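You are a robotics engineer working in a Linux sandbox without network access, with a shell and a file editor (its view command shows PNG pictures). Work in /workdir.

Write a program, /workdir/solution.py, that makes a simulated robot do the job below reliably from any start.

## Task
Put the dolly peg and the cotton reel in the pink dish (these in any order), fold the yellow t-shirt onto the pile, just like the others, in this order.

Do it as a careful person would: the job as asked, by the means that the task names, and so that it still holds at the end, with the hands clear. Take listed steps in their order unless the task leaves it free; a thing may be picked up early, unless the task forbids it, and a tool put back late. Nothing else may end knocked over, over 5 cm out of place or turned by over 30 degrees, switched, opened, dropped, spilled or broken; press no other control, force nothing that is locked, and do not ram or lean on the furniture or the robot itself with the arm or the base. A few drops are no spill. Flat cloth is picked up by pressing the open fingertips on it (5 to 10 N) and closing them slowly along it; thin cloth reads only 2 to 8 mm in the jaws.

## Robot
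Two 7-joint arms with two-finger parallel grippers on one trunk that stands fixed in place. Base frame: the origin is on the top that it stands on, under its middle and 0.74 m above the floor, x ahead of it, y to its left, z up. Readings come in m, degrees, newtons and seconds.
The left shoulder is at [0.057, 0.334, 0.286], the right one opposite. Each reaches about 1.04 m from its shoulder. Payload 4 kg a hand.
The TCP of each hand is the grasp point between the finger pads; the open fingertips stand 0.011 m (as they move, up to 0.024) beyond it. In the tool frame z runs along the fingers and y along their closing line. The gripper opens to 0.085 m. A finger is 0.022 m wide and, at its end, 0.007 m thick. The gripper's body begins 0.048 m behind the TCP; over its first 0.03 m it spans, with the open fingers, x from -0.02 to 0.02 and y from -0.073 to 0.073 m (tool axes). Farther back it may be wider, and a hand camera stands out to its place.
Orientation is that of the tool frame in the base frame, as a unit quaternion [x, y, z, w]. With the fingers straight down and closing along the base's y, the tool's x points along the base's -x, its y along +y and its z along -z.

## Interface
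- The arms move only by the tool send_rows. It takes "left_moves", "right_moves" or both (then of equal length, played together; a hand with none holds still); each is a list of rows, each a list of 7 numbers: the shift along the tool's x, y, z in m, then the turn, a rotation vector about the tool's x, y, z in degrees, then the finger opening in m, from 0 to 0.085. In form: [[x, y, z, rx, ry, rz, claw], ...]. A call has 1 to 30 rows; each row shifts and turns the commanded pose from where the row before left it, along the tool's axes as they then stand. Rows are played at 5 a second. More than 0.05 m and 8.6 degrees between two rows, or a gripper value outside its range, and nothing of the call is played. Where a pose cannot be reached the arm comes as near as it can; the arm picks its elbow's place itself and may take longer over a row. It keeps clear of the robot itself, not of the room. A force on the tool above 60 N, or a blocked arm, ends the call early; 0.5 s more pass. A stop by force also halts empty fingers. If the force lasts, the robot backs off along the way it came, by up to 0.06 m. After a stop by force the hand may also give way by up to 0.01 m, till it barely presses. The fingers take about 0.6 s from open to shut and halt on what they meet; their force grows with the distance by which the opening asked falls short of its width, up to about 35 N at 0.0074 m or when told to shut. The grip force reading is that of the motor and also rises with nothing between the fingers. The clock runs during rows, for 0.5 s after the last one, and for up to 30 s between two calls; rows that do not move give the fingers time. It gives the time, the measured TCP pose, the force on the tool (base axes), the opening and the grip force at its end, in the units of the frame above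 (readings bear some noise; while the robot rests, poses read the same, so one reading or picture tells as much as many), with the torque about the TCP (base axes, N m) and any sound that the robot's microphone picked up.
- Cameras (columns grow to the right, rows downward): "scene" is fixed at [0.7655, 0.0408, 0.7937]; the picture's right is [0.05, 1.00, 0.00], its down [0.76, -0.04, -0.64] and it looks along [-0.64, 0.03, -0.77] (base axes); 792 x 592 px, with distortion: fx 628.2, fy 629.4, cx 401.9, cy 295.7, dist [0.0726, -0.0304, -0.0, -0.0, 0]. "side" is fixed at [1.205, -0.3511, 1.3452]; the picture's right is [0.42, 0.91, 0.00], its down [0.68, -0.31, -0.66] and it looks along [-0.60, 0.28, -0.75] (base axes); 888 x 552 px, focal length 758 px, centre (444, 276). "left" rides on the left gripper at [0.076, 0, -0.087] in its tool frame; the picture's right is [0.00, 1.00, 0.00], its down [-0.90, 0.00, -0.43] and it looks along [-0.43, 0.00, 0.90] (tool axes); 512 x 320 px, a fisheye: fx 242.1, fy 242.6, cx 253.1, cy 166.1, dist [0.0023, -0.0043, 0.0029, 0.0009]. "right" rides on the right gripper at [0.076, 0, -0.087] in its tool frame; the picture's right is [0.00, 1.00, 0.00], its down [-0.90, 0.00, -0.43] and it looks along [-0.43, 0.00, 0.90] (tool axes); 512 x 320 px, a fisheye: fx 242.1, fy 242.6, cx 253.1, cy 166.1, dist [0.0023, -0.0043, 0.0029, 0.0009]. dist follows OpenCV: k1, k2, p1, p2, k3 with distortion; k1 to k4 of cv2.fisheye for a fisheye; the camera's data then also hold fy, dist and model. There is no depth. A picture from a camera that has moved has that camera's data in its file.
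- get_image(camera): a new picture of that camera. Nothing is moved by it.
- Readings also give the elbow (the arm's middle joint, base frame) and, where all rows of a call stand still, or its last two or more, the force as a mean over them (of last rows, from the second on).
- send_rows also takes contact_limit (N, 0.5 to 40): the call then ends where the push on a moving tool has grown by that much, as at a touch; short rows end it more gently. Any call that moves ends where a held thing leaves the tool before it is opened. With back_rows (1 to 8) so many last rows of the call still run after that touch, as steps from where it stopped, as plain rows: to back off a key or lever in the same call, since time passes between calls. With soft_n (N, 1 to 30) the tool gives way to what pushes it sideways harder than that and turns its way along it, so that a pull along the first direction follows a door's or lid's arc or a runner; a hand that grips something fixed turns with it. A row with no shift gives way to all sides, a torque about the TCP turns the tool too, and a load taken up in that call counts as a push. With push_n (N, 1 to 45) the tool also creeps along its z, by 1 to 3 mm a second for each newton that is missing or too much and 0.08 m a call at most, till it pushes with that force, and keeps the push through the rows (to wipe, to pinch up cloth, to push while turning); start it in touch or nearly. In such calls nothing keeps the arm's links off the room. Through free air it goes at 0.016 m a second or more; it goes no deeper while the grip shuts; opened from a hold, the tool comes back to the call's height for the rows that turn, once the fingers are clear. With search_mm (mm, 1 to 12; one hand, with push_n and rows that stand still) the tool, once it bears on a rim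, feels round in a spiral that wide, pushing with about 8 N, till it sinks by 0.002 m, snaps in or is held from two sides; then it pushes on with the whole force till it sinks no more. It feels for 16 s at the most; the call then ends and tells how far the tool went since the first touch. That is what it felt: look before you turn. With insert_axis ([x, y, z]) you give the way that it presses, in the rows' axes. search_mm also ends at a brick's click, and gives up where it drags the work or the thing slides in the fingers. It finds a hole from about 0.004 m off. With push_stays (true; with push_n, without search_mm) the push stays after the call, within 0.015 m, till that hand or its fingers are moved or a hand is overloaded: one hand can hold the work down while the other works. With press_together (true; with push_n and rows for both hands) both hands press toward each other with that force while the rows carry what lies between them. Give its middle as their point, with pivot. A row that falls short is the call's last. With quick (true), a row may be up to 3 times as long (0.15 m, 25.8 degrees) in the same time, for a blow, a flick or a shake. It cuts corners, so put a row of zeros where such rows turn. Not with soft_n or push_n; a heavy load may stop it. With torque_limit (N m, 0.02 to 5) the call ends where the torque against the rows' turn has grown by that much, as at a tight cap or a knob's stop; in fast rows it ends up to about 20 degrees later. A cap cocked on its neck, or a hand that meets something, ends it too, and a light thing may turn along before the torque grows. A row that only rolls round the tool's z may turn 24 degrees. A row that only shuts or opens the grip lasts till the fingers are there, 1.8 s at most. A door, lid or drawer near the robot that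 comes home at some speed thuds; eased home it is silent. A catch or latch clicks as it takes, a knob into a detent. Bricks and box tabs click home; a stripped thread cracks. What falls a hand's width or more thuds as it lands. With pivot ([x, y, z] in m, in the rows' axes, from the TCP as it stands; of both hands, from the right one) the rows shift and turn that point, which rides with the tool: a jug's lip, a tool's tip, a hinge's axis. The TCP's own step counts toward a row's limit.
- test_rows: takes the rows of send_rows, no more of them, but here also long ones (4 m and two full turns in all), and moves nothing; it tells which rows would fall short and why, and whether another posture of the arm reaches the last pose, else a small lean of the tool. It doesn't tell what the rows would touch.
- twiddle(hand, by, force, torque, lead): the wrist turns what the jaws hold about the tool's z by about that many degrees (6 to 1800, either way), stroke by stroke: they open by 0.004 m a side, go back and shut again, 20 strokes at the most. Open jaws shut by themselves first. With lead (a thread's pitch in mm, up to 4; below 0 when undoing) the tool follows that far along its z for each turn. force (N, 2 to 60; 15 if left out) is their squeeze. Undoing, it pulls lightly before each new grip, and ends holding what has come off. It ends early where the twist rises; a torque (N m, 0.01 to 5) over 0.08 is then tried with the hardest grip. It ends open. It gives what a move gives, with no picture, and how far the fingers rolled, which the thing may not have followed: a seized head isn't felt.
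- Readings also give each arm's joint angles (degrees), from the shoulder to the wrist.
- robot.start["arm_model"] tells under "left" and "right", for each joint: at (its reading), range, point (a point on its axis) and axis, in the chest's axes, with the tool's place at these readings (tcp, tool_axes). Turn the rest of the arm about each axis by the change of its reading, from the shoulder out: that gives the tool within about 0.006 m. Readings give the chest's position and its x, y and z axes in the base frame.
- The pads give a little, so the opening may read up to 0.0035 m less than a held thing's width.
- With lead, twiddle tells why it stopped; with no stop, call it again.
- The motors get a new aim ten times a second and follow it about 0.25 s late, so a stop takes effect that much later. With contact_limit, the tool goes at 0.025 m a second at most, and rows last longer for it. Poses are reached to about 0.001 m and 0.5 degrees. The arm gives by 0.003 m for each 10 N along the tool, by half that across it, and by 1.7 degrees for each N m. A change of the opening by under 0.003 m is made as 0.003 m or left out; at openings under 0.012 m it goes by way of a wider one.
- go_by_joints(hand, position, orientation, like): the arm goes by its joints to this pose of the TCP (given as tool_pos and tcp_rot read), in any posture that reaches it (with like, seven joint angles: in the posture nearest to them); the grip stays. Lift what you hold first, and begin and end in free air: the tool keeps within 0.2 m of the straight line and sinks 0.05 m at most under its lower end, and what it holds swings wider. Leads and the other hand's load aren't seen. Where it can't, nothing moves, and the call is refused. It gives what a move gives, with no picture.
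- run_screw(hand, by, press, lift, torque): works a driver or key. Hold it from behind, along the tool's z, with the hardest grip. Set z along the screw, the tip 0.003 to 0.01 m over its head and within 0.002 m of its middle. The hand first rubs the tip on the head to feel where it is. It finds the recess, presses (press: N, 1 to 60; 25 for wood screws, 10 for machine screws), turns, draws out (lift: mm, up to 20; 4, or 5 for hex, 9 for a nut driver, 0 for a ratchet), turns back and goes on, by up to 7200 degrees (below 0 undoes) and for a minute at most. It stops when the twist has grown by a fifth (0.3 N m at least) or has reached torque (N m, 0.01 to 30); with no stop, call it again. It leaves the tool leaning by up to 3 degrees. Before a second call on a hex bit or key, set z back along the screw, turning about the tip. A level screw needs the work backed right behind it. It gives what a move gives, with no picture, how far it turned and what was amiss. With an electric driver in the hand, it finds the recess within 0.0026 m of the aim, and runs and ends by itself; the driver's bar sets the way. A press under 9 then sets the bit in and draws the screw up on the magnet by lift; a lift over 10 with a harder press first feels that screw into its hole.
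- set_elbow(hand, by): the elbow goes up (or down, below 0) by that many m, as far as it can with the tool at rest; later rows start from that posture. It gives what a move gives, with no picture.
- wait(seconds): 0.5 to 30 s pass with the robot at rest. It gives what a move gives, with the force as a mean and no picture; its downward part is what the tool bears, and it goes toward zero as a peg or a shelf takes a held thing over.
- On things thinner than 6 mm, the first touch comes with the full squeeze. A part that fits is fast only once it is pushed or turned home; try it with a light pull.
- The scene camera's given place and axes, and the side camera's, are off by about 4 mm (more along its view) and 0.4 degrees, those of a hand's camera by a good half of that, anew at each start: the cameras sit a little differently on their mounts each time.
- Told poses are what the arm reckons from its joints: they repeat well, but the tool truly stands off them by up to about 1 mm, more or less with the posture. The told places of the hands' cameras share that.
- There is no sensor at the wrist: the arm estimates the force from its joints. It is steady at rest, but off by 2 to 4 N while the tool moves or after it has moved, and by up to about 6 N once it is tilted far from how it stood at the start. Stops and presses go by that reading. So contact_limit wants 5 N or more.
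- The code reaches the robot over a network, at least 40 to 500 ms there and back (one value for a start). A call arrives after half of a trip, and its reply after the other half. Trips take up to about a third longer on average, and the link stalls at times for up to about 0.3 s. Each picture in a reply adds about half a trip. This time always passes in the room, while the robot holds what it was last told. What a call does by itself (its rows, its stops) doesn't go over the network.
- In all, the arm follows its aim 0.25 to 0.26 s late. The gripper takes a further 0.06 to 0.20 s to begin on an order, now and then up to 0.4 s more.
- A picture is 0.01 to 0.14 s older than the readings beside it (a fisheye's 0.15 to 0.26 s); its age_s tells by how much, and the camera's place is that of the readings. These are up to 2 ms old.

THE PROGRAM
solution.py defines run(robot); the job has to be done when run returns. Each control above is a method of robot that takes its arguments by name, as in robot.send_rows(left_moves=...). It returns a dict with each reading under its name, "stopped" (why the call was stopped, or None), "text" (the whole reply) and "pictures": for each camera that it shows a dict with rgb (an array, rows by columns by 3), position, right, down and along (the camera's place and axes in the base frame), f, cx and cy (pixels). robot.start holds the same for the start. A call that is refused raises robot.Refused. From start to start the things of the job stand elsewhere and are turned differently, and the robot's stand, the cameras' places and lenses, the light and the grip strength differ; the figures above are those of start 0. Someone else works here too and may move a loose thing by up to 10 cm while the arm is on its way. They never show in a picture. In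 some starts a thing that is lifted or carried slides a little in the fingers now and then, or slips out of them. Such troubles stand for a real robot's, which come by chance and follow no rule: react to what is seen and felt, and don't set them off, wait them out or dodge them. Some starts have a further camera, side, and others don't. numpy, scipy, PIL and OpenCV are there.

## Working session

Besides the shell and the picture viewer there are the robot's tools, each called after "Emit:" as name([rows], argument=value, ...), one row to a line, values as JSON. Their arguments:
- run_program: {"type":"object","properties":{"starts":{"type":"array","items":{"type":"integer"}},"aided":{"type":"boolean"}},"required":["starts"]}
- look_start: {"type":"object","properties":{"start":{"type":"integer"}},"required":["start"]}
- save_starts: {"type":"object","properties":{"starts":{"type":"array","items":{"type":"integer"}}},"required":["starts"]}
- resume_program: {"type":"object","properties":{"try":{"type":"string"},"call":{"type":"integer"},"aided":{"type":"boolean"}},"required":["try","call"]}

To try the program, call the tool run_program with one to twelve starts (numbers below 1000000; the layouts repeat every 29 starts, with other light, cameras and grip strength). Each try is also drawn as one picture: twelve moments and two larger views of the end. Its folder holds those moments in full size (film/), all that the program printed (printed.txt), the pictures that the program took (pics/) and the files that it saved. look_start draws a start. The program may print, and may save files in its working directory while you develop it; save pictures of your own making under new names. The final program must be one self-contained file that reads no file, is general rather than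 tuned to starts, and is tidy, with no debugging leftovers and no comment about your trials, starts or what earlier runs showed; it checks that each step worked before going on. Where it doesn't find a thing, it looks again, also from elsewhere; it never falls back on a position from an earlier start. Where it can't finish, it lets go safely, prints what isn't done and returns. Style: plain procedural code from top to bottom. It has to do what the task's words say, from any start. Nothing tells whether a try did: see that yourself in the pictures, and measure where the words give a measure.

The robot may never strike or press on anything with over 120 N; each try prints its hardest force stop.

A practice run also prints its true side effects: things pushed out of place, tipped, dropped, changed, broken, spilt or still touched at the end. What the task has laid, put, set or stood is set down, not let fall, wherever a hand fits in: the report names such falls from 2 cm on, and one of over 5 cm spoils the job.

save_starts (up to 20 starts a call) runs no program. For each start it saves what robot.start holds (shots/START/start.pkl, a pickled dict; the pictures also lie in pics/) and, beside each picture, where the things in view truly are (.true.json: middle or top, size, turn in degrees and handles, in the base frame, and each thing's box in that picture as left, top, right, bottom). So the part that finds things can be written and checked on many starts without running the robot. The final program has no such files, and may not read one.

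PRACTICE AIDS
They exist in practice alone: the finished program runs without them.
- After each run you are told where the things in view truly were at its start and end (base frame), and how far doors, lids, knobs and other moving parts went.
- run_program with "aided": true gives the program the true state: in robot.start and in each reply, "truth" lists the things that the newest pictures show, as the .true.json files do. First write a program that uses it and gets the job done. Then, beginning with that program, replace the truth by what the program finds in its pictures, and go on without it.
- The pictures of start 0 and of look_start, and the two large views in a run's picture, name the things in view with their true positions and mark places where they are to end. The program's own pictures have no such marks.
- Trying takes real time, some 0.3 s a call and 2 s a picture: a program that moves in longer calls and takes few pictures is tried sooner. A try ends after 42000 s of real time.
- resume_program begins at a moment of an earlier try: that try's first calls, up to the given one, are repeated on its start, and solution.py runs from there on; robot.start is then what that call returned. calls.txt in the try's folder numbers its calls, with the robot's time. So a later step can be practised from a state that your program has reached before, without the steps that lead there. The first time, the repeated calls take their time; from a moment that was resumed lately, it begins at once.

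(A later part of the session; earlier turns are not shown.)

```bash
cd /workdir; cat sol/4_cloth.py
```

```text
# ---------------------------------------------------------------- handling cloth

PINCH = 0.04  # opening with which the fingertips are pressed on the cloth
TIME_ALLOWED = 750  # no new attempt at spreading the shirt begins after so many seconds


def settle(choices, extras):
    """For each hand the least strained of its poses, given the other's; and their cost."""
    poses = {hand: easiest(hand, choices[hand], raised(rest_pose(OTHER[hand]), 9), extras)[0] for hand in choices}
    costs = {}
    for hand in [*choices] * 2:
        poses[hand], costs[hand] = easiest(hand, choices[hand], poses[OTHER[hand]], extras)
    return poses, sum(costs.values())


def plan_pair(spots, heading, routes, orders, skews=(0,), tilt=(0, 0)):
    """Cost and poses for both hands to pinch two spots, and their ways from there.

    A route lists places, each with the hand's turn by then. The pinch may be askew to the heading
    by one of the skews, which the hand undoes as it rises; a tilt makes one fingertip bear first.
    """
    skew, pitch = (grid.ravel() for grid in np.meshgrid(np.radians(skews), PITCHES))
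    starts = []
    for hands in orders:
        for flips in ((0, 0), (0, 1), (1, 0), (1, 1)):
            choices, square = {}, {}
            for hand, spot, flip in zip(hands, spots, flips):
                outward = bearing(spot[:2] - SHOULDER[hand][:2])
                roll = wrap(heading - outward, np.pi)
                square[hand] = outward + roll - flip * np.pi * np.sign(roll)
                ahead, closing = unit(square[hand] + skew).T, unit(square[hand] + skew + np.pi / 2).T
                lean = pitch[:, None] * ahead + np.linalg.norm(tilt) * np.sign(closing @ tilt)[:, None] * closing
                choices[hand] = np.c_[np.tile(spot, (len(skew), 1)), square[hand] + skew, lean]
            takes, cost = settle(choices, 0.8 * skew ** 2)
            ways = {hand: np.array(route) for hand, route in zip(hands, routes)}
            for hand, way in ways.items():
                risen = np.minimum(np.maximum.accumulate(way[:, 2]) / 0.2, 1)
                way[:, 3] += takes[hand][3] + risen * (square[hand] - takes[hand][3])
            starts.append((cost + 0.02 * sum((takes[hand][3] - now[hand][3]) ** 2 for hand in hands), takes, ways))
    best = (np.inf,)
    for cost, takes, ways in sorted(starts, key=lambda entry: entry[0]):
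        if cost < best[0]:
            tracks = plan({hand: [(target, None) for target in way] for hand, way in ways.items()}, takes)
            cost += max(sum(strain(hand, tracks[hand][k, :6], tracks[OTHER[hand]][k, :6])[0] for hand in HANDS)
                        for k in range(len(tracks["left"])))
            cost += 0.3 * sum((tracks[hand][-1, 4:6] ** 2).sum() for hand in HANDS)
            best = min(best, (cost, takes, ways), key=lambda entry: entry[0])
    log('pair %.2f' % best[0], *[f'{h} {best[1][h]} -> {best[2][h][-1]}' for h in best[1]])
    return best


def out_of_way(hand, points):
    """A pose for a free hand, near its rest pose but well to the side of some points."""
    poses = np.array([rest_pose(hand) + [x, SIDE[hand] * y, 0, SIDE[hand] * y, 0, 0]
                      for x in (-0.04, 0, 0.08) for y in np.arange(0, 0.5, 0.04)])
    gaps = poses[:, None, :2] - np.array(points)
    gaps = np.hypot(0.5 * gaps[..., 0], np.maximum(SIDE[hand] * gaps[..., 1], 0)).min(axis=1)
    wish = 20 * np.maximum(0.38 - gaps, 0) ** 2 + 0.3 * np.linalg.norm(poses - rest_pose(hand), axis=1)
    return easiest(hand, poses, raised(rest_pose(OTHER[hand]), 9), wish)[0]


def backed(pose, height):
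    """A pose drawn back along its fingers to a height."""
    axis = rotation(pose).apply([0, 0, 1])[0]
    return np.r_[pose[:3] + axis * (height - pose[2]) / axis[2], pose[3:]]


def holding(hands):
    return all(width_in(hand) > 0.001 for hand in hands)


def pinch(robot, poses, opening=PINCH):
    """Press the open fingertips on the cloth and shut them; true if every hand has some."""
    move(robot, {hand: [(raised(pose, 0.085), opening), (raised(pose, 0.011 * np.linalg.norm(pose[4:])), opening)]
                 for hand, pose in poses.items()})
    set_grip(robot, {hand: opening * np.array([1, 0.75, 0.5, 0]) for hand in poses}, push_n=8)
    return holding(poses)


def let_go(robot, hands, sweep=(0, 0)):
    """Open the fingers where they are, brush them along by a sweep and draw them back."""
    set_grip(robot, {hand: [0.03] for hand in hands})
    swept = {hand: now[hand] + [*sweep, 0, 0, 0, 0] for hand in hands}
    clear = {hand: backed(pose, pose[2] + 0.04) for hand, pose in swept.items()}
    move(robot, {hand: [(swept[hand], None), (clear[hand], None), (raised(clear[hand], 0.07), None)] for hand in hands})


def carry(robot, ways, pace=0.045):
    """Take held cloth along ways of bare targets; true if it is still held at their ends."""
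    held = [hand for hand in ways if holding([hand])]
    move(robot, {hand: [(target, None) for target in way] for hand, way in ways.items()}, pace)
    return not now["reply"]["stopped"] and holding(held)


def lay_down(robot, ways, pace, sweep):
    """Carry cloth to the ends of the ways and let go, brushing the pinched edge onward."""
    if not carry(robot, ways, pace):
        return False
    show(robot, 'down')
    let_go(robot, HANDS, sweep * unit(bearing(sum(way[-1] - way[-2] for way in ways.values()))))
    return True


def put_down(robot):
    """After a mishap, trail whatever is still held onto the table and let go of it."""
    held = [hand for hand in HANDS if holding([hand])]
    x, y = now["work"]
    if any(now[hand][2] > 0.1 for hand in held):
        ys = {hand: np.clip(now[hand][1], y - 0.2, y + 0.2) for hand in held}
        carry(robot, {hand: [at_height(now[hand][:3], 0.56), [x + 0.17, ys[hand], 0.56], [x + 0.17, ys[hand], 0.42],
                             [x - 0.09, ys[hand], 0.03]] for hand in held})
    low = [hand for hand in HANDS if hand in held or now[hand][2] < 0.1]
    if low:
        let_go(robot, low)


# ---------------------------------------------------------------- seeing the shirt

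# Half the flat shirt, across from its middle and down from its shoulders.
HALF = np.array([(0, 0.018), (0.05, 0), (0.146, 0.022), (0.255, 0.076), (0.215, 0.166), (0.15, 0.14), (0.15, 0.42)])
FOLD = 0.087  # the side folds lie this far from the middle
ONE_SIDE_FOLDED = np.r_[[(-0.05, 0)], HALF, [(0.1, 0.42), (-FOLD, 0.42), (-FOLD, 0.008)]]


def cloth_in(pictures, centre, height=0.005):
    """The view from above around a centre, pieced from pictures, and the shirt's mask in it."""
    view = from_above(pictures[0], centre, 0.44, height, 0.002)
    for picture in pictures[1:]:
        more, missing = from_above(picture, centre, 0.44, height, 0.002), ~view["seen"]
        for key in ("rgb", "hsv", "known", "seen"):
            view[key][missing] = more[key][missing]
    parts = blobs(view, grown(view, grown(view, coloured(view, "yellow"), -0.004), 0.004), 0.004)
    mask = np.zeros(view["known"].shape, np.uint8)
    for part in parts:
        cv2.drawContours(mask, [rim_of(part)], 0, 1, -1)
    return view, mask > 0


def rim_of(mask):
    return max(cv2.findContours(mask.astype(np.uint8), cv2.RETR_EXTERNAL, cv2.CHAIN_APPROX_NONE)[0], key=len)


def look_over(robot, centre, height, level=0.005):
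    """The view from above and the shirt's mask, from as many places as it takes to show all of it."""
    pictures, aim = [], np.array(centre)
    for _ in range(3):
        hand = nearest_hand(aim)
        aside = out_of_way(OTHER[hand], [aim])
        move(robot, {hand: [(look_pose(hand, aim, height, aside)[0], 0.0)], OTHER[hand]: [(aside, 0.0)]})
        unwind(robot)
        pictures.append(take_picture(robot, hand))
        view, mask = cloth_in(pictures, centre, level)
        cut = grown(view, mask, 0.008) & ~view["seen"]
        if cut.sum() < 15:
            break
        aim = (aim + view["xy"][cut].mean(axis=0)) / 2
    return view, mask


def corner_of(view, mask, direction, inset):
    """A spot just inside the mask's farthest point in a direction, and the corner's direction."""
    points = view["xy"][mask]
    tip = points[np.argmax(points @ direction)]
    outward = bearing(tip - points[np.linalg.norm(points - tip, axis=1) < 0.045].mean(axis=0))
    return tip - inset * unit(outward), outward


def farthest_corner(view, mask, start):
    points = view["xy"][mask] - start
    return corner_of(view, mask, unit(bearing(points[np.argmax(np.linalg.norm(points, axis=1))])), 0.017)


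def notch_of(view, mask):
    """A spot just inside the deepest notch of a heap, where its layers part."""
    outline = rim_of(mask)
    hull = cv2.convexHull(outline)
    column, row = max(outline[:, 0], key=lambda point: cv2.pointPolygonTest(hull, point.astype(float), True))
    outward = bearing(view["xy"][row, column] - view["xy"][mask].mean(axis=0))
    return view["xy"][row, column] - V["notch"] * unit(outward), outward


def find_side(view, mask, near):
    """The shirt's frame and the spots to pinch its far sleeve and hem corner, if that side lies spread out.

    The collar is looked for on the left if near is 1, and on the right if it is -1.
    """
    coarse = {key: value if key == "cell" else value[::2, ::2] for key, value in view.items()}
    coarse["cell"] *= 2
    far = np.array([-near, 1])
    outline = np.insert(ONE_SIDE_FOLDED, 7, (0.15, 0.3), axis=0) * far
    frame, _ = match(coarse, mask[::2, ::2], outline, np.radians(np.arange(-78, 79, 6) - near * 90), 8)
    frame, fit = match(view, mask, outline, frame[1] + np.radians(np.arange(-4, 4.1, 1)), 8)
    armpit = painted(view, place(frame, np.array([(0.16, 0.155), (0.21, 0.178), (0.16, 0.3)]) * far))
    spots = []
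    for corner, direction, reach in ((HALF[3], (0.94, -0.34), 0.09), (HALF[6], (0.6, 0.8), 0.15)):
        close = mask & (np.linalg.norm(view["xy"] - place(frame, corner * far), axis=-1) < reach)
        close &= view["xy"][..., 0] < now["table"][1][0] - 0.006
        if not close.any():
            return None
        spots.append(corner_of(view, close, place((0, frame[1]), direction * far), 0.018)[0])
    covered = (armpit & mask).sum() / max(armpit.sum(), 1)
    show(robot0(), 'side %d %.2f %.2f %.3f' % (near, fit, covered, np.linalg.norm(spots[0] - spots[1])), view, mask, place(frame, ONE_SIDE_FOLDED * far), spots, cam=near == SIDE[now["hands"][0]])
    if fit > (0.54 if covered < 0.3 else 0.63) and np.linalg.norm(spots[0] - spots[1]) > 0.24:
        return frame, np.array(spots)
    return None


def folded_edge(view, mask, frame, sign):
    """How far from the shirt's middle its folded side runs, at the shoulders and at the hem."""
    across, along = (local(frame, view["xy"][mask]) * [-sign, 1]).T
    marks = np.arange(0.04, 0.39, 0.02)
    return np.polyval(np.polyfit(marks, [across[np.abs(along - mark) < 0.005].max(initial=0) for mark in marks], 1), [0, 0.42])


def face_up(view, mask):
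    """Whether the print on the shirt's chest shows."""
    return (coloured(view, "blue") & grown(view, mask, 0.01)).sum() * view["cell"] ** 2 > 0.0003


# ---------------------------------------------------------------- spreading the shirt

def choose_work_place():
    """Keep where the shirt's middle will lie, and the hands for its collar end and its hem."""
    low, high = now["table"]
    side = np.sign(now["pile"][0][1] - (low[1] + high[1]) / 2)
    y = side * min(0.02, (side * place(now["pile"], rectangle(PILE_SIZE))[:, 1]).min() - 0.255)
    if abs(y) > 0.2:
        y = np.sign(y) * max(abs(y), 0.36)  # the near sleeve has to pass the arm's base
    now["work"] = np.array([np.clip(high[0] - 0.258, 0.21 if abs(y) < 0.08 else 0.25, 0.27), y])
    now["hands"] = HANDS if y > -0.2 else HANDS[::-1]


def hang_and_lay(ends):
    """Routes that hang the shirt up in front of the table and draw it inward, to two places."""
    front = now["table"][1][0]
    out = min(front + 0.1, now["room"][1][0] - 0.07)
    low = 0.5 if out < front + 0.05 else 0.3
    routes = []
    for x, y in ends:
        drop = x - ends[:, 0].min()
        routes.append([[front - 0.12, y, 0.56 - drop], [out, y, 0.56 - drop], [out, y, low - drop],
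                       [0.4 * out + 0.6 * ends[:, 0].min() + 0.7 * drop, y, 0.2 - 0.7 * drop], [x, y, 0.02]])
    return routes


def trail(robot, spot, outward, height):
    """Hang the shirt from a spot and trail it over the table; gives its far corner, or None."""
    (first, second), (x, y) = now["hands"], now["work"]
    side = SIDE[first]
    start, end = np.array([[x + 0.08, y - side * 0.19], [x + 0.08, y + side * 0.24]])
    aside = out_of_way(second, [spot, start])
    height += PILE_TOP * (gap_to(now["pile"], PACKET_SIZE, spot) < 0.02)
    pose, _ = easiest(first, level_poses([*spot, height], outward + np.radians([-30, -15, 0, 15, 30])), aside)
    move(robot, {first: [(at_height(now[first], max(now[first][2], 0.2)), None)], second: [(aside, None)]})
    unwind(robot)
    way = [[*spot, 0.15], [*(0.6 * spot + 0.4 * start), 0.42], [*start, 0.56], [*start, 0.44], [*end, 0.05]]
    if not (pinch(robot, {first: pose}) and carry(robot, {first: way})):
        return None
    view, mask = cloth_in([look_at(robot, second, start + [0, side * 0.06], 0.36)], now["work"], 0.01)
    if mask.any(): show(robot, 'trail %.3f' % np.linalg.norm(farthest_corner(view, mask, now[first][:2])[0] - now[first][:2]), view, mask)
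    return farthest_corner(view, mask, now[first][:2]) if mask.any() else None


def draw_out(robot, spot, outward, height):
    """Trail the shirt till it hangs at full length, take its far corner too and lay it between the hands."""
    (first, second), (x, y) = now["hands"], now["work"]
    corner = trail(robot, spot, outward, height)
    for _ in range(2):
        if corner and np.linalg.norm(corner[0] - now[first][:2]) < V["long"]:
            let_go(robot, [first])
            corner = trail(robot, *corner, 0.01)
    if corner is None:
        return
    pose, _ = easiest(second, level_poses([*corner[0], 0.008], corner[1] + np.radians([-20, 0, 20])))
    if pinch(robot, {second: pose}):
        span = min(np.linalg.norm(now[first][:3] - now[second][:3]) - 0.02, 0.46)
        routes = hang_and_lay(np.array([[max(x - 0.09, 0.15), y + SIDE[hand] * span / 2] for hand in HANDS]))
        carry(robot, {hand: [at_height(now[hand][:3], 0.1), *route] for hand, route in zip(HANDS, routes)})


def fold_over(frame, sign, grips):
    """Routes that lay a side of the shirt over its middle, for fingertips at two places on it."""
    return [[[*place(frame, [sign * (FOLD + 0.005), along]), max(0.9 * (across - FOLD), 0.01) + 0.008],
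             [*place(frame, [sign * (2 * FOLD - across), along]), 0.018]] for across, along in grips]


def lay_flat(robot, frame, spots):
    """Hang the shirt by its far sleeve and hem corner, lay it flat the other way up and fold that side in."""
    near, (x, y) = SIDE[now["hands"][0]], now["work"]
    sleeve = np.clip(-near * local(frame, spots[0])[0] - 0.013, 0.165, V["sleeve"])
    grips = np.array([(sleeve, 0.085), V["hem"]])
    goal = (np.array([x, y + near * 0.21]), -near * np.pi / 2)
    turn = wrap(goal[1] - frame[1])
    routes = [[[*spot, 0.1, 0]] + [[*point, turn] for point in lay + fold] for spot, lay, fold in
              zip(spots, hang_and_lay(place(goal, grips * [near, 1])), fold_over(goal, near, grips))]
    _, takes, ways = plan_pair(np.c_[spots, [0.008] * 2], frame[1], routes, [now["hands"]])
    log('grips', grips.ravel(), 'goal', goal)
    if pinch(robot, takes) and carry(robot, {hand: way[:4] for hand, way in ways.items()}):
        if carry(robot, {hand: way[4:-2] for hand, way in ways.items()}):
            show(robot, 'laid')
            lay_down(robot, {hand: way[-2:] for hand, way in ways.items()}, 0.03, V["sweep1"])


# ---------------------------------------------------------------- folding

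def time_left():
    return now["reply"]["time"] < TIME_ALLOWED


def fold_far_side(robot, frame, spots, edge):
    """Draw the shirt outward by its open side and fold that in, abreast of the other fold."""
    far = -SIDE[now["hands"][0]]
    ends = place(frame, [[far * (FOLD - edge[0]), 0], [far * min(FOLD - edge[1], 0), 0.42]])
    frame = (ends[0], bearing(ends[1] - ends[0]))
    grips = local(frame, spots) * [far, 1] - np.c_[V["gather2"], (0, 0)]
    shift = max(min(now["table"][1][0] - 0.17, 0.33) - ends[:, 0].mean(), 0.03)
    goal = (frame[0] + [shift, 0], frame[1])
    routes = [[[*point, 0] for point in ([*spot, 0.018], [*place(goal, grip * [far, 1]), 0.018], *fold)]
              for spot, grip, fold in zip(spots, grips, fold_over(goal, far, grips))]
    _, takes, ways = plan_pair(np.c_[spots, [0.008] * 2], frame[1], routes, [now["hands"]])
    now["shirt"] = (place(goal, [0, 0.21]), goal[1])
    return pinch(robot, takes) and lay_down(robot, ways, 0.035, V["sweep1"])


def fold_sides(robot, view, mask):
    """Spread the shirt face down, as often as it takes, and fold both its sides in."""
    near = SIDE[now["hands"][0]]
    while mask.any() and time_left():
        middle = view["xy"][mask].mean(axis=0)
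        corner, outward = farthest_corner(view, mask, middle)
        heaped = np.linalg.norm(corner - middle) < 0.13
        side = None if heaped else find_side(view, mask, near)
        if heaped:
            draw_out(robot, *notch_of(view, mask), 0.018)
        elif side is None:
            reverse = find_side(view, mask, -near)
            if reverse:
                corner, outward = reverse[1][0], bearing(reverse[1][0] - middle)
            draw_out(robot, corner, outward, 0.012)
        else:
            frame, spots = side
            edge = folded_edge(view, mask, frame, -near)
            whole = overlap(view, mask, place(frame, ONE_SIDE_FOLDED * [-near, 1]))
            log('LOOK whole %.2f up %d edge %.3f %.3f' % (whole, face_up(view, mask), *edge), (local(frame, spots) * [-near, 1]).ravel(), np.degrees(frame[1]))
            if whole < V["whole"] or face_up(view, mask) or (np.abs(edge - FOLD) > V["edge"]).any():
                lay_flat(robot, frame, spots)
            elif fold_far_side(robot, frame, spots, edge):
                return True
        put_down(robot)
        view, mask = look_over(robot, now["work"] + [0.06, 0], 0.52)
    return False


def measure(view, mask, like):
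    """Frame at the middle of a folded shirt, turned about like another, its size and how square it is."""
    points = view["xy"][mask]
    angle = like[1] + wrap(box_of(points)[0][1] - like[1], np.pi / 2)
    low, high = np.percentile(local((0, angle), points), [0.5, 99.5], axis=0)
    return (place((0, angle), (low + high) / 2), angle), high - low, len(points) * view["cell"] ** 2 / np.prod(high - low)


def look_at_folded(robot, height, level, lengths):
    """The points and the size of the partly folded shirt if it is square and of such a length, else None."""
    view, mask = look_over(robot, now["shirt"][0], height, level)
    if not mask.any():
        return None
    now["shirt"], size, fill = measure(view, mask, now["shirt"])
    show(robot, 'folded %.3f %.3f %.2f' % (*size, fill), view, mask, place(now["shirt"], rectangle(size)))
    if fill > 0.8 and 0.15 < size[0] < V["wide"] and lengths[0] < size[1] < lengths[1]:
        return view["xy"][mask], size
    return None


def fold_in_half(robot):
    """Draw the strip within reach of both hands and lay its hem just short of its collar end."""
    for _ in range(3):
        strip = look_at_folded(robot, 0.5, 0.008, (0.37, 0.46))
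        if strip is None:
            return False
        box, (width, length) = now["shirt"], strip[1]
        across, along = local(box, strip[0]).T
        sides = np.percentile(across[np.abs(along - length / 2 + 0.03) < 0.015], [1, 99]) + [V["hemin"], -V["hemin"]]
        spots = [(side, along[np.abs(across - side) < 0.012].max() - 0.024) for side in sides]
        aside, pull = abs(place(box, [0, -length / 2])[1]), 0
        while aside - pull > 0.335 or aside - pull > V["aside"] and gap_to(
                now["pile"], PACKET_SIZE, place(box, [(side, pull + 0.03) for side in (-0.09, 0, 0.09)])).min() > 0.015:
            pull += 0.01
        middle = np.percentile(across[along < 0.06 - length / 2], [1, 99]).mean()
        routes = []
        for sign, spot in zip((-1, 1), spots):
            start = np.add(spot, [0, pull])
            goal = np.array([middle + sign * V["hemspan"], pull - length / 2 + V["short"]])
            route = [(*spot, 0.075), (*start, 0.075)] if pull else [(*(spot - np.array([0, 0.01])), 0.025)]
            route += [(*(start + share * (goal - start)), height)
                      for share, height in ((0.25, 0.12), (0.5, 0.155), (0.75, 0.115), (1, 0.024))]
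            routes.append([[*place(box, step[:2]), step[2], 0] for step in route])
        _, takes, ways = plan_pair(np.c_[place(box, spots), [0.01] * 2], box[1] + np.pi / 2, routes,
                                   [HANDS, HANDS[::-1]], (-30, -15, 0, 15, 30))
        if pinch(robot, takes) and lay_down(robot, ways, 0.035, V["sweep2"]):
            now["shirt"] = (place(box, [0, pull - length / 4]), box[1])
            return True
        put_down(robot)
    return False


def routes_to_pile(box, length, grip, hands_apart):
    """Routes that lift the folded shirt by its collar end and draw it onto the pile, collar up."""
    pile, hang = now["pile"], length - grip - V["open"] / 2
    turn, top = wrap(pile[1] + np.pi - box[1]), PILE_TOP + hang + 0.07
    steps = [(place(box, [0, grip - length / 2 + along]), height, 0) for along, height in ((0.03, 0.06), (0.11, 0.11))]
    begin, first, last = place(box, [0, length / 2 - 0.02]), PACKET_SIZE[1] / 2 + 0.03, length / 2 - hang + V["back"]
    steps += [(begin + share * (place(pile, [0, first]) - begin), top, turn * min(1.5 * share, 1))
              for share in np.linspace(0, 1, 7)]
    steps += [(place(pile, [0, first + share * (last - first)]), PILE_TOP + V["endz"] + rise * (hang - 0.025), turn)
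              for share, rise in ((0, 1), (0.37, 0.85), (0.68, 0.55), (0.9, 0.17), (1, 0))]
    return [[[*place((point, box[1] + by), [sign * hands_apart / 2, 0]), height, by] for point, height, by in steps]
            for sign in (-1, 1)]


def put_on_pile(robot):
    """Pinch both halves at the corners of the collar end and lay the shirt on the pile."""
    for grip in V["grips"]:
        packet = look_at_folded(robot, 0.42, 0.015, (0.185, 0.26))
        if packet is None:
            return False
        box, (width, length) = now["shirt"], packet[1]
        across, along = local(box, packet[0]).T
        sides = np.percentile(across[np.abs(along + length / 2 - grip) < 0.015], [1, 99]) + [V["sidein"], -V["sidein"]]
        spots = place(box, [(side, grip - length / 2) for side in sides])
        routes = routes_to_pile((place(box, [sides.mean(), 0]), box[1]), length, grip, sides[1] - sides[0])
        _, takes, ways = plan_pair(np.c_[spots, [0.012] * 2], box[1] + np.pi / 2, routes, [HANDS, HANDS[::-1]],
                                   range(-45, 46, 15), V["tilt"] * unit(box[1]))
        if pinch(robot, takes, V["open"]) and carry(robot, {hand: way[:2] for hand, way in ways.items()}, 0.03):
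            view, mask = cloth_in([take_picture(robot, hand) for hand in HANDS], box[0])
            under = view["known"] & (gap_to((place(box, [0, 0.02 - length / 2]), box[1]), (0.15, 0.025), view["xy"]) < 0)
            show(robot, 'lifted %d %d' % ((mask & under).sum(), under.sum()), view, mask, place((place(box, [0, 0.02 - length / 2]), box[1]), rectangle((0.15, 0.025))))
            if (mask & under).sum() <= 0.5 * under.sum():
                if not carry(robot, {hand: way[2:-5] for hand, way in ways.items()}, 0.035): return False
                show(robot, 'over')
                return lay_down(robot, {hand: way[-5:] for hand, way in ways.items()}, 0.025, V["sweep3"])
            lay_down(robot, {hand: [way[0][:3], at_height(takes[hand], 0.024)[:3]] for hand, way in ways.items()}, 0.03, 0.02)
        put_down(robot)
    return False


def lies_neatly(robot):
    """Whether the shirt lies on the pile with its edges on the pile's."""
    view, mask = look_over(robot, now["pile"][0], 0.42, PILE_TOP + 0.012)
    if not mask.any():
        return False
    box, size, fill = measure(view, mask, now["pile"])
    low, high = np.percentile(local(now["pile"], view["xy"][mask]), [0.3, 99.7], axis=0)
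    off = np.array([-low, high]) - np.array(PACKET_SIZE) / 2
    show(robot, 'end %.3f %.3f %.2f' % (*size, fill), view, mask, place(now['pile'], rectangle(PACKET_SIZE)))
    log('END', off.ravel(), np.degrees(box[1] - now['pile'][1]))
    return fill > 0.85 and np.abs(off).max() < V["off"] and np.abs(size - PACKET_SIZE).max() < V["off"]
```

```bash
cd /workdir; cat sol/2_sight.py sol/3_things.py
```

```text
# ---------------------------------------------------------------- seeing

# Hue from, hue to (0 to 180) and least saturation, once the table is made grey.
COLOURS = {"yellow": (19, 34, 140), "pink": (150, 178, 45), "teal": (70, 96, 70),
           "blue": (97, 125, 55), "wood": (8, 28, 50), "any": (0, 180, 60)}
TABLE_SIZE = (0.71, 1.39)


def pixels_of(picture, points):
    """Where points fall in a hand camera's picture, and whether they are in view."""
    ray = points - np.asarray(picture["position"], np.float32)
    x, y, z = (ray @ np.asarray(picture[axis], np.float32) for axis in ("right", "down", "along"))
    off = np.hypot(x, y) + 1e-9
    angle = np.arctan2(off, z)
    scale = angle * np.polyval([*picture["dist"][::-1], 1], angle ** 2) / off
    column, row = x * scale * picture["f"] + picture["cx"], y * scale * picture["fy"] + picture["cy"]
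    height, width = picture["rgb"].shape[:2]
    seen = (angle < 1.05) & (column > 1) & (column < width - 2) & (row > 1) & (row < height - 2)
    return column.astype(np.float32), row.astype(np.float32), seen


def take_picture(robot, hand):
    """A hand camera's picture with the table made grey and the robot's own parts marked."""
    picture = dict(robot.get_image(camera=hand)["pictures"][hand])
    rgb = picture["rgb"].astype(np.float32)
    if hand not in now["gain"]:
        patch = np.stack(np.meshgrid(np.arange(0.12, 0.43, 0.01), SIDE[hand] * np.arange(-0.2, 0.38, 0.01), [0]), -1)
        column, row, seen = pixels_of(picture, patch.reshape(-1, 3))
        samples = rgb[row[seen].astype(int), column[seen].astype(int)]
        dimmest = samples.min(axis=1)
        now["gain"][hand] = 190 / np.median(samples[dimmest >= np.percentile(dimmest, 75)], axis=0)
    picture["rgb"] = np.clip(rgb * now["gain"][hand], 0, 255).astype(np.uint8)
    hsv = cv2.cvtColor(cv2.blur(picture["rgb"], (3, 3)), cv2.COLOR_RGB2HSV)
    hidden = (hsv[..., 2] < 75) & (hsv[..., 1] < 110)
    _, labels = cv2.connectedComponents(cv2.morphologyEx(hidden.astype(np.uint8), cv2.MORPH_OPEN, np.ones((3, 3))))
    hidden = cv2.dilate((hidden & np.isin(labels, labels[-3][labels[-3] > 0])).astype(np.uint8), np.ones((7, 7)))
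    pose, half = now[hand], width_in(hand) / 2
    for sign in (1, -1):
        finger = np.array([[x, sign * y, z] for x in (-0.013, 0.013) for y in (half - 0.002, half + 0.011)
                           for z in (0.002, -0.05)])
        column, row, _ = pixels_of(picture, pose[:3] + rotation(pose).apply(finger))
        cv2.fillConvexPoly(hidden, cv2.convexHull(np.c_[column, row].astype(np.int32)), 1)
    balls = np.r_[skeleton(OTHER[hand], now[OTHER[hand]])[0], skeleton(hand, pose)[0, 15:]]
    for centre, radius in zip(balls, np.r_[RADII, RADII[15:]]):
        ray = centre - picture["position"]
        if ray @ picture["along"] > 0.2 * np.linalg.norm(ray):
            side = np.cross(ray, picture["down"])
            rim = np.array([side, np.cross(ray, side)])
            rim = unit(np.arange(0, 6.28, 0.4)).T @ (rim / np.linalg.norm(rim, axis=1)[:, None])
            column, row, _ = pixels_of(picture, centre + 1.1 * radius * rim)
            cv2.fillPoly(hidden, [np.c_[column, row].astype(np.int32)], 1)
    picture["hidden"] = hidden
    return picture


def from_above(picture, centre, reach, height, cell):
    """The picture laid onto a level plane around a centre; rows run along x, columns along y."""
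    reach = np.broadcast_to(reach, 2)
    x, y = (np.arange(c - r, c + r, cell, dtype=np.float32) for c, r in zip(centre, reach))
    points = np.stack(np.broadcast_arrays(x[:, None], y[None], np.float32(height)), axis=-1)
    column, row, seen = pixels_of(picture, points)
    rgb = cv2.remap(picture["rgb"], column, row, cv2.INTER_LINEAR)
    seen &= cv2.remap(picture["hidden"], column, row, cv2.INTER_NEAREST) == 0
    low, high = now["table"]
    on_table = ((points[..., :2] > low) & (points[..., :2] < high)).all(axis=-1)
    return {"rgb": rgb, "hsv": cv2.cvtColor(rgb, cv2.COLOR_RGB2HSV), "xy": points[..., :2],
            "seen": seen, "known": seen & on_table, "cell": cell}


def coloured(view, *names):
    hue, saturation, value = np.moveaxis(view["hsv"], -1, 0)
    mask = np.zeros(hue.shape, bool)
    for name in names:
        first, last, least = COLOURS[name]
        mask |= (hue >= first) & (hue <= last) & (saturation >= least)
    return mask & (value > 35) & (saturation > 125 - 0.4 * value) & view["known"]


def grown(view, mask, by):
    size = 2 * max(int(round(abs(by) / view["cell"])), 1) + 1
    disc = cv2.getStructuringElement(cv2.MORPH_ELLIPSE, (size, size))
    return (cv2.dilate if by > 0 else cv2.erode)(mask.astype(np.uint8), disc) > 0


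def blobs(view, mask, least_area):
    """The connected parts of a mask that are large enough, largest first."""
    count, labels, stats, _ = cv2.connectedComponentsWithStats(mask.astype(np.uint8))
    order = sorted(range(1, count), key=lambda k: -stats[k, cv2.CC_STAT_AREA])
    return [labels == k for k in order if stats[k, cv2.CC_STAT_AREA] * view["cell"] ** 2 >= least_area]


def box_of(points):
    """Frame (second axis along the longer side) and size of the least rectangle round points."""
    centre, size, degrees = cv2.minAreaRect(np.asarray(points * 1000, np.float32))
    angle = np.radians(degrees + (90 if size[1] > size[0] else 0))
    return (np.array(centre) / 1000, angle), np.sort(size) / 1000


def painted(view, outline):
    """The mask of an outline given in base coordinates."""
    mask = np.zeros(view["known"].shape, np.uint8)
    corners = (outline - view["xy"][0, 0])[:, ::-1] / view["cell"]
    return cv2.fillPoly(mask, [np.round(corners * 8).astype(np.int32)], 1, shift=3) > 0


def overlap(view, mask, outline):
    shape = painted(view, outline) & view["known"]
    return (shape & mask).sum() / max((shape | mask).sum(), 1)


def match(view, mask, outline, angles, traced=0):
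    """The frame in which an outline covers a mask best, and how well (up to 1).

    With traced, only the rim along so many of the outline's first points counts.
    """
    cell = view["cell"]
    evidence = cv2.GaussianBlur(np.where(mask, 1.0, -1.0 * view["known"]).astype(np.float32), (0, 0), 0.004 / cell)
    best = (-np.inf, None)
    for angle in angles:
        corners = place((np.zeros(2), angle), outline) / cell
        low = np.floor(corners.min(axis=0) - 0.03 / cell)
        stamp, rim = np.zeros((2, *(corners.max(axis=0) + 0.03 / cell - low + 1).astype(int)), np.uint8)
        corners = np.round((corners - low)[:, ::-1] * 8).astype(np.int32)
        stamp = cv2.fillPoly(stamp, [corners], 255, cv2.LINE_AA, 3).astype(np.float32) / 255
        if traced:
            stamp = (2 * stamp - 1) * cv2.polylines(rim, [corners[:traced]], False, 1, int(0.05 / cell), shift=3)
        score = cv2.filter2D(evidence, -1, stamp / np.abs(stamp).sum(), anchor=(0, 0), borderType=cv2.BORDER_CONSTANT)
        spot = np.unravel_index(np.argmax(score), score.shape)
        if score[spot] > best[0]:
            best = (score[spot], (view["xy"][spot] - low * cell, angle))
    return best[1], best[0] if traced else overlap(view, mask, place(best[1], outline))


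def edge_profile(views, axis, band):
    """Places along an axis and how sharp a long, straight edge runs across each."""
    profiles = []
    for view in views:
        shade = cv2.GaussianBlur(np.log(view["rgb"].astype(np.float32) + 10), (0, 0), 0.7)
        step = np.roll(shade, 2, axis) - np.roll(shade, -2, axis)
        step -= (np.roll(step, 4, axis) + np.roll(step, -4, axis)) / 2
        plain = grown(view, view["seen"] & ~coloured(view, "yellow", "pink", "teal"), -0.025)
        across = view["xy"][..., 1 - axis]
        usable = plain & (across > band[0]) & (across < band[1])
        median = np.ma.median(np.ma.masked_where(np.dstack([~usable] * 3), step), axis=1 - axis)
        strength = np.ma.sqrt((median ** 2).sum(axis=-1))
        profiles.append(np.ma.masked_where(usable.sum(axis=1 - axis) * view["cell"] < 0.2, strength))
    places = np.moveaxis(views[0]["xy"][..., axis], axis, 0)[:, 0]
    return places.astype(float), np.ma.stack(profiles).mean(axis=0).filled(0)


def measure_table(pictures):
    """Keep the corners of the table's top, and of the room that the arms may use over it."""
    now["table"] = (np.full(2, -np.inf), np.full(2, np.inf))
    views = [from_above(picture, (0.25, 0), (0.5, 1.15), 0, 0.004) for picture in pictures]
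    x, sharp = edge_profile(views, 0, (-0.35, 0.35))
    edges = np.flatnonzero((x > 0.3) & (sharp > 0.07))
    front = x[edges[0] + np.argmax(sharp[edges[0]:edges[0] + 7])] if len(edges) else 0.5
    y, sharp = edge_profile(views, 1, (front - 0.55, front - 0.01))
    pairs = np.sqrt(sharp + 0.01)
    pairs = pairs[:, None] * pairs * (np.abs(y - y[:, None] - TABLE_SIZE[1]) < 0.018) * (y[:, None] < -0.37) * (y > 0.37)
    right, left = y[list(np.unravel_index(np.argmax(pairs), pairs.shape))]
    floor = np.mean([coloured(view, "wood")[view["xy"][..., 0] > front].sum() for view in views]) * 0.004 ** 2
    now["table"] = (np.array([front - TABLE_SIZE[0], right]), np.array([front, left]))
    now["room"] = (now["table"][0] - 0.02, now["table"][1] + [0.25 if floor > 0.02 else 0.02, 0.03])


# ---------------------------------------------------------------- finding things

DISH_SIZE, DISH_RIM = (0.10, 0.15), 0.035
PILE_SIZE, PACKET_SIZE, PILE_TOP = (0.168, 0.208), (0.176, 0.217), 0.042  # its flat top, and its outline
HEIGHT = {"peg": 0.008, "reel": 0.021, "dish": DISH_RIM, "pile": PILE_TOP, "shirt": 0.025}
POSTS = np.concatenate([centre[:2] + 0.052 * unit(np.arange(0, 6.28, 0.3)).T for centre in (*SHOULDER.values(), TRUNK)])


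def survey(robot):
    """Raise both hands, measure the table and keep the pictures for finding things."""
    for hand in sorted(HANDS, key=lambda name: SIDE[name] * now[name][1]):
        stand_up(robot, hand, rest_pose(hand))
    for outward in (False, True):
        low, high = now["table"]
        extent = {"left": high[1], "right": -low[1]}
        ways = {hand: [([0.42, SIDE[hand] * (max(extent[hand] - 0.4, 0.1) if outward else 0.26), 0.38, 0], 0.0)]
                for hand in HANDS}
        move(robot, ways)
        now["pictures"] += [take_picture(robot, hand) for hand in HANDS]
        measure_table(now["pictures"])
    rest(robot, HANDS)


def rest(robot, hands):
    hands = [hand for hand in hands if np.abs(now[hand] - rest_pose(hand)).max() > 0.02]
    if hands:
        move(robot, {hand: [(at_height(now[hand][:3], max(now[hand][2], 0.14)), None), (rest_pose(hand), None)]
                     for hand in hands})
        unwind(robot)


def spot(picture, name, centre, reach, cell):
    """Frame of a thing in one picture and how fully it shows, or None."""
    view = from_above(picture, centre, reach, HEIGHT[name], cell)
    if name in ("peg", "reel"):
        large = sum(blobs(view, coloured(view, "yellow", "pink", "teal"), 0.003), np.zeros_like(view["known"])) > 0
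        mask = coloured(view, "wood", "blue", "yellow") & ~grown(view, large, 0.005)
        mask = grown(view, grown(view, grown(view, mask, 0.003), -0.006), 0.003) & grown(view, view["known"], -0.004)
        found = []
        for blob in blobs(view, mask, 0.0005):
            frame, size = box_of(view["xy"][blob])
            blue = (blob & coloured(view, "blue")).sum() / blob.sum()
            low, high = now["table"]
            if (frame[0] < low + [0.08, 0.012]).any() or (frame[0] > high - 0.008).any() or size[1] > 0.13:
                continue
            if "dish" in now and gap_to(now["dish"], DISH_SIZE, frame[0]) < 0:
                continue
            if name == "peg" and blue < 0.05 and size[1] > 0.06 and size[0] < 0.03:
                found.append((frame, 1 - abs(size[1] - 0.096) * 10 - abs(size[0] - 0.016) * 20))
            if name == "reel" and 0.022 < size[0] < 0.05 and (blue > 0.05 or size[1] < 0.065):
                found.append((frame, 0.8 + min(blue, 0.2) - abs(size[0] - 0.034) * 20))
        return max(found, key=lambda entry: entry[1], default=None)
    colour = {"dish": "pink", "pile": "teal", "shirt": "yellow"}[name]
    parts = blobs(view, coloured(view, colour), 0.002 if name == "dish" else 0.008)
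    if not parts:
        return None
    mask = grown(view, grown(view, parts[0], 0.02), -0.02)
    frame, size = box_of(view["xy"][mask])
    if name == "shirt":
        return frame, (grown(view, mask, 0.01) & view["known"]).sum() / grown(view, mask, 0.01).sum()
    view = from_above(picture, frame[0], 0.2, HEIGHT[name], 0.002)
    mask = grown(view, grown(view, coloured(view, colour), 0.004), -0.004)
    if name == "dish":
        points = view["xy"][grown(view, mask, -0.003)]
        mask = painted(view, cv2.convexHull(points.astype(np.float32))[:, 0]) & view["known"] | mask if len(points) else mask
    outline = rectangle(DISH_SIZE if name == "dish" else PILE_SIZE)
    frame, _ = match(view, mask, outline, np.radians(np.arange(0, 180, 9)))
    frame, fit = match(view, mask, outline, frame[1] + np.radians(np.arange(-6, 6.1, 1.5)))
    shape = painted(view, place(frame, outline))
    return frame, fit * (shape & view["known"]).sum() / shape.sum()


def look_pose(hand, point, height, other_pose=None):
    """Pose in which a hand's camera stands about that high over a point, and its cost."""
    outward = bearing(point[:2] - SHOULDER[hand][:2])
    poses = []
    for heading in outward + np.radians([0, -30, 30, -60, 60]):
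        for lean in ([0.0, 0.0], *(np.radians(tilt) * unit(outward) for tilt in (-30, -15, 15, 30, 45))):
            pose = np.r_[0, 0, 0, heading, lean]
            gaze, camera = rotation(pose).apply([[-0.2, 0, 0.98], [0.076, 0, -0.111]])
            pose[:3] = np.r_[point[:2], 0] - gaze * height - camera
            poses.append(pose)
    return easiest(hand, poses, other_pose, 0.1 * (np.array(poses)[:, 3] - outward) ** 2)


def look_at(robot, hand, point, height):
    pose, cost = look_pose(hand, point, height)
    if cost < 1.5:
        first = [(at_height(now[hand][:3], 0.13), None)] if now[hand][2] < 0.09 else []
        move(robot, {hand: first + [(pose, 0.0)]})
    return take_picture(robot, hand)


def nearest_hand(point):
    return "left" if point[1] > 0 else "right"


def find(robot, name):
    """Frame of a thing, from the pictures at hand or from new ones, checked by a near look."""
    low, high = now["table"]
    lookouts = [(x, y) for x in (0.3, 0.08) for y in np.linspace(low[1] + 0.2, high[1] - 0.2, 4)]
    pictures = now["pictures"]
    for lookout in [None, *lookouts]:
        if lookout is not None:
            rest(robot, [OTHER[nearest_hand(lookout)]])
            pictures = [look_at(robot, nearest_hand(lookout), np.array(lookout), 0.45)]
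        found = [spot(picture, name, (low + high) / 2, (high - low) / 2, 0.003) for picture in pictures]
        for frame, _ in sorted(filter(None, found), key=lambda entry: -entry[1])[:2]:
            hand = nearest_hand(frame[0])
            rest(robot, [OTHER[hand]])
            for _ in range(3):
                picture = look_at(robot, hand, frame[0], 0.3 if name in ("peg", "reel", "dish") else 0.42)
                near = spot(picture, name, frame[0], 0.25, 0.002)
                if near is None:
                    break
                moved, frame = np.linalg.norm(near[0][0] - frame[0]), near[0]
                log('near', name, near)
                if near[1] > 0.55 and moved < 0.05:
                    now["latest"] = picture
                    return frame
    return None


def find_pile(robot):
    """The pile's frame, with its second axis running from the collar to the fold."""
    frame = find(robot, "pile")
    if frame is None:
        return None
    view = from_above(now["latest"], frame[0], 0.18, PILE_TOP, 0.0015)
    shade = np.log(view["rgb"][..., 1].astype(np.float32) + 5)
    lines = np.abs(cv2.GaussianBlur(shade, (0, 0), 1.5) - cv2.GaussianBlur(shade, (0, 0), 5))
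    inner = grown(view, coloured(view, "teal"), -0.014)
    across, along = np.moveaxis(local(frame, view["xy"]), -1, 0)
    marks = [lines[inner & (np.abs(across) < 0.055) & (sign * along > 0.04)].mean() for sign in (-1, 1)]
    return frame[0], frame[1] + (0 if marks[0] > marks[1] else np.pi)


# ---------------------------------------------------------------- the peg, the reel and the dish

# Place in the dish (across, along), opening to come down with, and the width in the jaws.
SMALL = {"reel": ((0.017, 0.027), 0.058, 0.031), "peg": ((-0.017, -0.008), 0.042, 0.015)}
CARRY_HEIGHT = 0.053


def plan_carry(name, frame, dish, hands=HANDS):
    """Hand and poses to take a small thing and to set it in the dish, with the same pitch."""
    view = from_above(now["latest"], frame[0], 0.1, 0.015, 0.004)
    clutter = view["xy"][coloured(view, "any")]
    clutter = clutter[gap_to(frame, (0.03, 0.11) if name == "peg" else (0.055, 0.055), clutter) > 0]
    lying = name == "peg" or coloured(view, "blue")[gap_to(frame, (0.012, 0.012), view["xy"]) < 0].mean() > 0.7
    grasps = [frame[1]] if lying else np.radians(np.arange(0, 180, 15))
    sets = [dish[1]] if name == "peg" else dish[1] + np.radians([60, 75, 90, 105, 120])
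    choices = []
    for hand in hands:
        for pitch in np.radians(np.arange(-45, 46, 7.5)):
            takes = level_poses([*frame[0], 0.004], grasps, [pitch])
            fingers = frame[0] + 0.034 * np.array([unit(takes[:, 3] + turn).T for turn in (np.pi / 2, -np.pi / 2)])
            room = np.linalg.norm(fingers[:, :, None] - clutter, axis=-1).min(axis=(0, 2), initial=1)
            idle = rest_pose(OTHER[hand])
            take, cost = easiest(hand, takes, idle, np.maximum(1 - room / 0.025, 0) ** 2 * 2 + 0.02 * takes[:, 3] ** 2)
            puts = level_poses([*place(dish, SMALL[name][0]), 0.009], sets, [pitch])
            put, more = easiest(hand, puts, idle, 0.03 * (puts[:, 3] - take[3]) ** 2)
            choices.append((cost + more + 0.8 * (hand != nearest_hand(frame[0] + dish[0])), hand, take, put))
    return min(choices, key=lambda choice: choice[0])[1:]


def follow(pose, old, new):
    """A pose carried along with a thing from one frame to another."""
    turn = new[1] - old[1]
    lean = np.linalg.norm(pose[4:]) * unit(bearing(pose[4:]) + turn)
    return np.r_[place(new, local(old, pose[:2])), pose[2], pose[3] + turn, lean]


def same_way(frame, like):
    """A symmetric thing's frame, turned by half a turn if that brings it nearer to another."""
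    return frame[0], like[1] + wrap(frame[1] - like[1], np.pi)


def contents(picture, dish):
    """Area of the wood and thread that show inside the dish."""
    view = from_above(picture, dish[0], 0.12, 0.015, 0.0015)
    inside = gap_to(dish, DISH_SIZE, view["xy"]) < -0.004
    return (grown(view, coloured(view, "wood", "blue", "yellow"), -0.0015) & inside).sum() * view["cell"] ** 2


def find_dish(robot):
    """Measure the dish anew and keep its frame."""
    frame = None
    if "dish" in now:
        hand = nearest_hand(now["dish"][0])
        now["latest"] = look_at(robot, hand, now["dish"][0], 0.3)
        found = spot(now["latest"], "dish", now["dish"][0], 0.25, 0.002)
        frame = found[0] if found and found[1] > 0.75 else None
    frame = frame or find(robot, "dish")
    if frame is not None:
        now["dish"] = same_way(frame, now.get("dish", frame))
    return frame is not None


def take_small(robot, name, frame):
    """Grasp the peg or the reel; gives the hand and the pose to set it down in, or None."""
    opening, width = SMALL[name][1:]
    hand, take, put = plan_carry(name, frame, now["dish"])
    rest(robot, [OTHER[hand]])
    for height in (0.13, 0.06):
        move(robot, {hand: [(at_height(take, height), opening)]})
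        now["latest"] = take_picture(robot, hand)
        seen = spot(now["latest"], name, frame[0], 0.16, 0.001)
        if seen is None or np.linalg.norm(seen[0][0] - frame[0]) > 0.02:
            return None
        if height > 0.1:
            frame = seen[0]
            _, take, put = plan_carry(name, frame, now["dish"], [hand])
    move(robot, {hand: [(take, opening)]}, contact_limit=12)
    if now[hand][2] < 0.012:
        set_grip(robot, {hand: [0.0, 0.0]})
        if width - 0.008 < width_in(hand) < width + 0.014:
            return hand, put
        set_grip(robot, {hand: [opening]})
    move(robot, {hand: [(at_height(now[hand], 0.13), None)]})
    return None


def set_in_dish(robot, name, hand, put):
    """Carry what the hand holds low over the table and set it down in the dish."""
    width = width_in(hand)
    move(robot, {hand: [(at_height(now[hand], CARRY_HEIGHT), None)]}, pace=0.02)
    for height in (CARRY_HEIGHT, 0.17, 0.17, 0.17):
        if width_in(hand) < width - 0.007:
            break
        move(robot, {hand: [(at_height(put, height), None)]}, pace=0.03)
        seen = spot(take_picture(robot, hand), "dish", now["dish"][0], 0.3, 0.002)
        if seen and np.linalg.norm(seen[0][0] - now["dish"][0]) < 0.012:
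            break
        if seen and seen[1] > 0.5 and height > CARRY_HEIGHT:
            dish = same_way(seen[0], now["dish"])
            put, now["dish"] = follow(put, now["dish"], dish), dish
    if now[hand][2] > CARRY_HEIGHT + 0.02:
        move(robot, {hand: [(at_height(put, CARRY_HEIGHT), None)]}, pace=0.03)
    for limit in (8, 11, 14):
        if width_in(hand) > width - 0.007 and now[hand][2] > put[2] + 0.007:
            move(robot, {hand: [(put, None)]}, contact_limit=limit)
    set_grip(robot, {hand: [width + 0.011] * 2})
    move(robot, {hand: [(at_height(now[hand], 0.07), None), (at_height(now[hand], 0.13), 0.0)]}, pace=0.025)


def put_in_dish(robot, name):
    """Put the peg or the reel in the dish and see that it lies there."""
    for _ in range(6):
        if not find_dish(robot):
            return False
        before = contents(now["latest"], now["dish"])
        frame = find(robot, name)
        if frame is None:
            return False
        held = take_small(robot, name, frame)
        if held:
            set_in_dish(robot, name, *held)
            rest(robot, [held[0]])
            if find_dish(robot) and contents(now["latest"], now["dish"]) > before + 0.0003:
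                return True
        rest(robot, HANDS)
        now["pictures"] = [take_picture(robot, hand) for hand in HANDS] + now["pictures"][2:]
    return False


def dish_way_gap(start, goal, obstacles):
    """Least gap between the dish, sliding from one frame to another, and some points."""
    return min(gap_to((start[0] + share * (goal[0] - start[0]), start[1] + share * (goal[1] - start[1])),
                      DISH_SIZE, obstacles).min() for share in np.linspace(0.15, 1, 7))


def plan_slide(goals, costs):
    """Hand, rim grip and goal for sliding the dish to the best of some frames."""
    dish, choices = now["dish"], []
    for goal, cost in zip(goals, costs):
        for hand in HANDS:
            for rim, along in (((0.047, -0.025), 0), ((-0.047, -0.025), 0), ((0.01, -0.072), np.pi / 2)):
                grips = level_poses([*place(dish, rim), 0.022], [dish[1] + along], np.radians([-30, -15, 0, 15, 30]))
                idle = rest_pose(OTHER[hand])
                middle = ((dish[0] + goal[0]) / 2, (dish[1] + goal[1]) / 2)
                later = sum(strain(hand, [follow(grip, dish, frame) for grip in grips], idle) for frame in (middle, goal))
                grip, total = easiest(hand, grips, idle, later + 0.03 * grips[:, 3] ** 2)
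                choices.append((cost + total + 0.8 * (hand != nearest_hand(dish[0] + goal[0])), hand, grip, goal))
    return min(choices, key=lambda choice: choice[0])[1:]


def slide_dish(robot, goals, costs):
    """Slide the dish by its rim to one of some frames and see that it got there."""
    for _ in range(4):
        hand, grip, goal = plan_slide(goals, costs)
        rest(robot, [OTHER[hand]])
        move(robot, {hand: [(at_height(grip, 0.14), 0.026)]})
        seen = spot(take_picture(robot, hand), "dish", now["dish"][0], 0.25, 0.002)
        if seen and np.linalg.norm(seen[0][0] - now["dish"][0]) < 0.01:
            move(robot, {hand: [(at_height(grip, 0.055), None)]})
            if move(robot, {hand: [(grip, None)]}, contact_limit=8):
                set_grip(robot, {hand: [0.012, 0.0, 0.0]})
                now["dish stood"].append(now["dish"])
                move(robot, {hand: [(raised(follow(grip, now["dish"], goal), 0.001), None)]}, pace=0.018)
                now["dish"] = (goal[0] + now[hand][:2] - follow(grip, now["dish"], goal)[:2], goal[1])
                set_grip(robot, {hand: [0.024] * 2})
            move(robot, {hand: [(at_height(now[hand], 0.07), None), (at_height(now[hand], 0.13), 0.0)]}, pace=0.025)
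        rest(robot, [hand])
        if not find_dish(robot):
            return False
        if np.linalg.norm(now["dish"][0] - goal[0]) < 0.02 and abs(now["dish"][1] - goal[1]) < 0.2:
            return True
    return False


def make_room(robot, zone, shirt):
    """Slide the dish out of a zone (frame and size), clear of the points of the shirt."""
    dish, (low, high) = now["dish"], now["table"]
    rim, corners = rectangle(DISH_SIZE), place(now["pile"], rectangle(PACKET_SIZE))
    if gap_to(*zone, place(dish, rim)).min() > 0.03:
        return True
    obstacles = np.concatenate([shirt, POSTS, *np.linspace(corners, np.roll(corners, 1, axis=0), 12)])
    options = []
    for x in np.arange(0.1, high[0], 0.025):
        for y in np.arange(low[1] + 0.05, high[1], 0.025):
            for turn in np.radians([0, -30, 30, -60, 60, -90, 90]):
                goal = (np.array([x, y]), dish[1] + turn)
                corners = place(goal, rim)
                if (corners > low + 0.012).all() and (corners < high - 0.012).all():
                    clear = min(gap_to(*zone, corners).min(), 0.07)
                    options.append((25 * (0.07 - clear) + np.linalg.norm(goal[0] - dish[0]) + 0.1 * abs(turn), goal))
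    options.sort(key=lambda option: option[0])
    free = []
    for cost, goal in options:
        fresh = all(np.linalg.norm(goal[0] - other[0]) + 0.07 * abs(goal[1] - other[1]) > 0.05 for _, other in free)
        if fresh and dish_way_gap(dish, goal, obstacles) > 0.012:
            free.append((cost, goal))
            if len(free) == 20:
                break
    return bool(free) and slide_dish(robot, [goal for _, goal in free], [cost for cost, _ in free])


def bring_dish_back(robot, shirt=None):
    """Slide the dish back the way it came, unless points of the shirt lie near that way."""
    stops = [now["dish"], *now["dish stood"][::-1]]
    if shirt is not None and any(dish_way_gap(*leg, shirt) < 0.03 for leg in zip(stops, stops[1:])):
        return False
    if len(stops) > 1 and not (find_dish(robot) and all(slide_dish(robot, [stop], [0]) for stop in stops[1:])):
        del now["dish stood"][len(stops) - 1:]
        return False
    now["dish stood"].clear()
    return True
```

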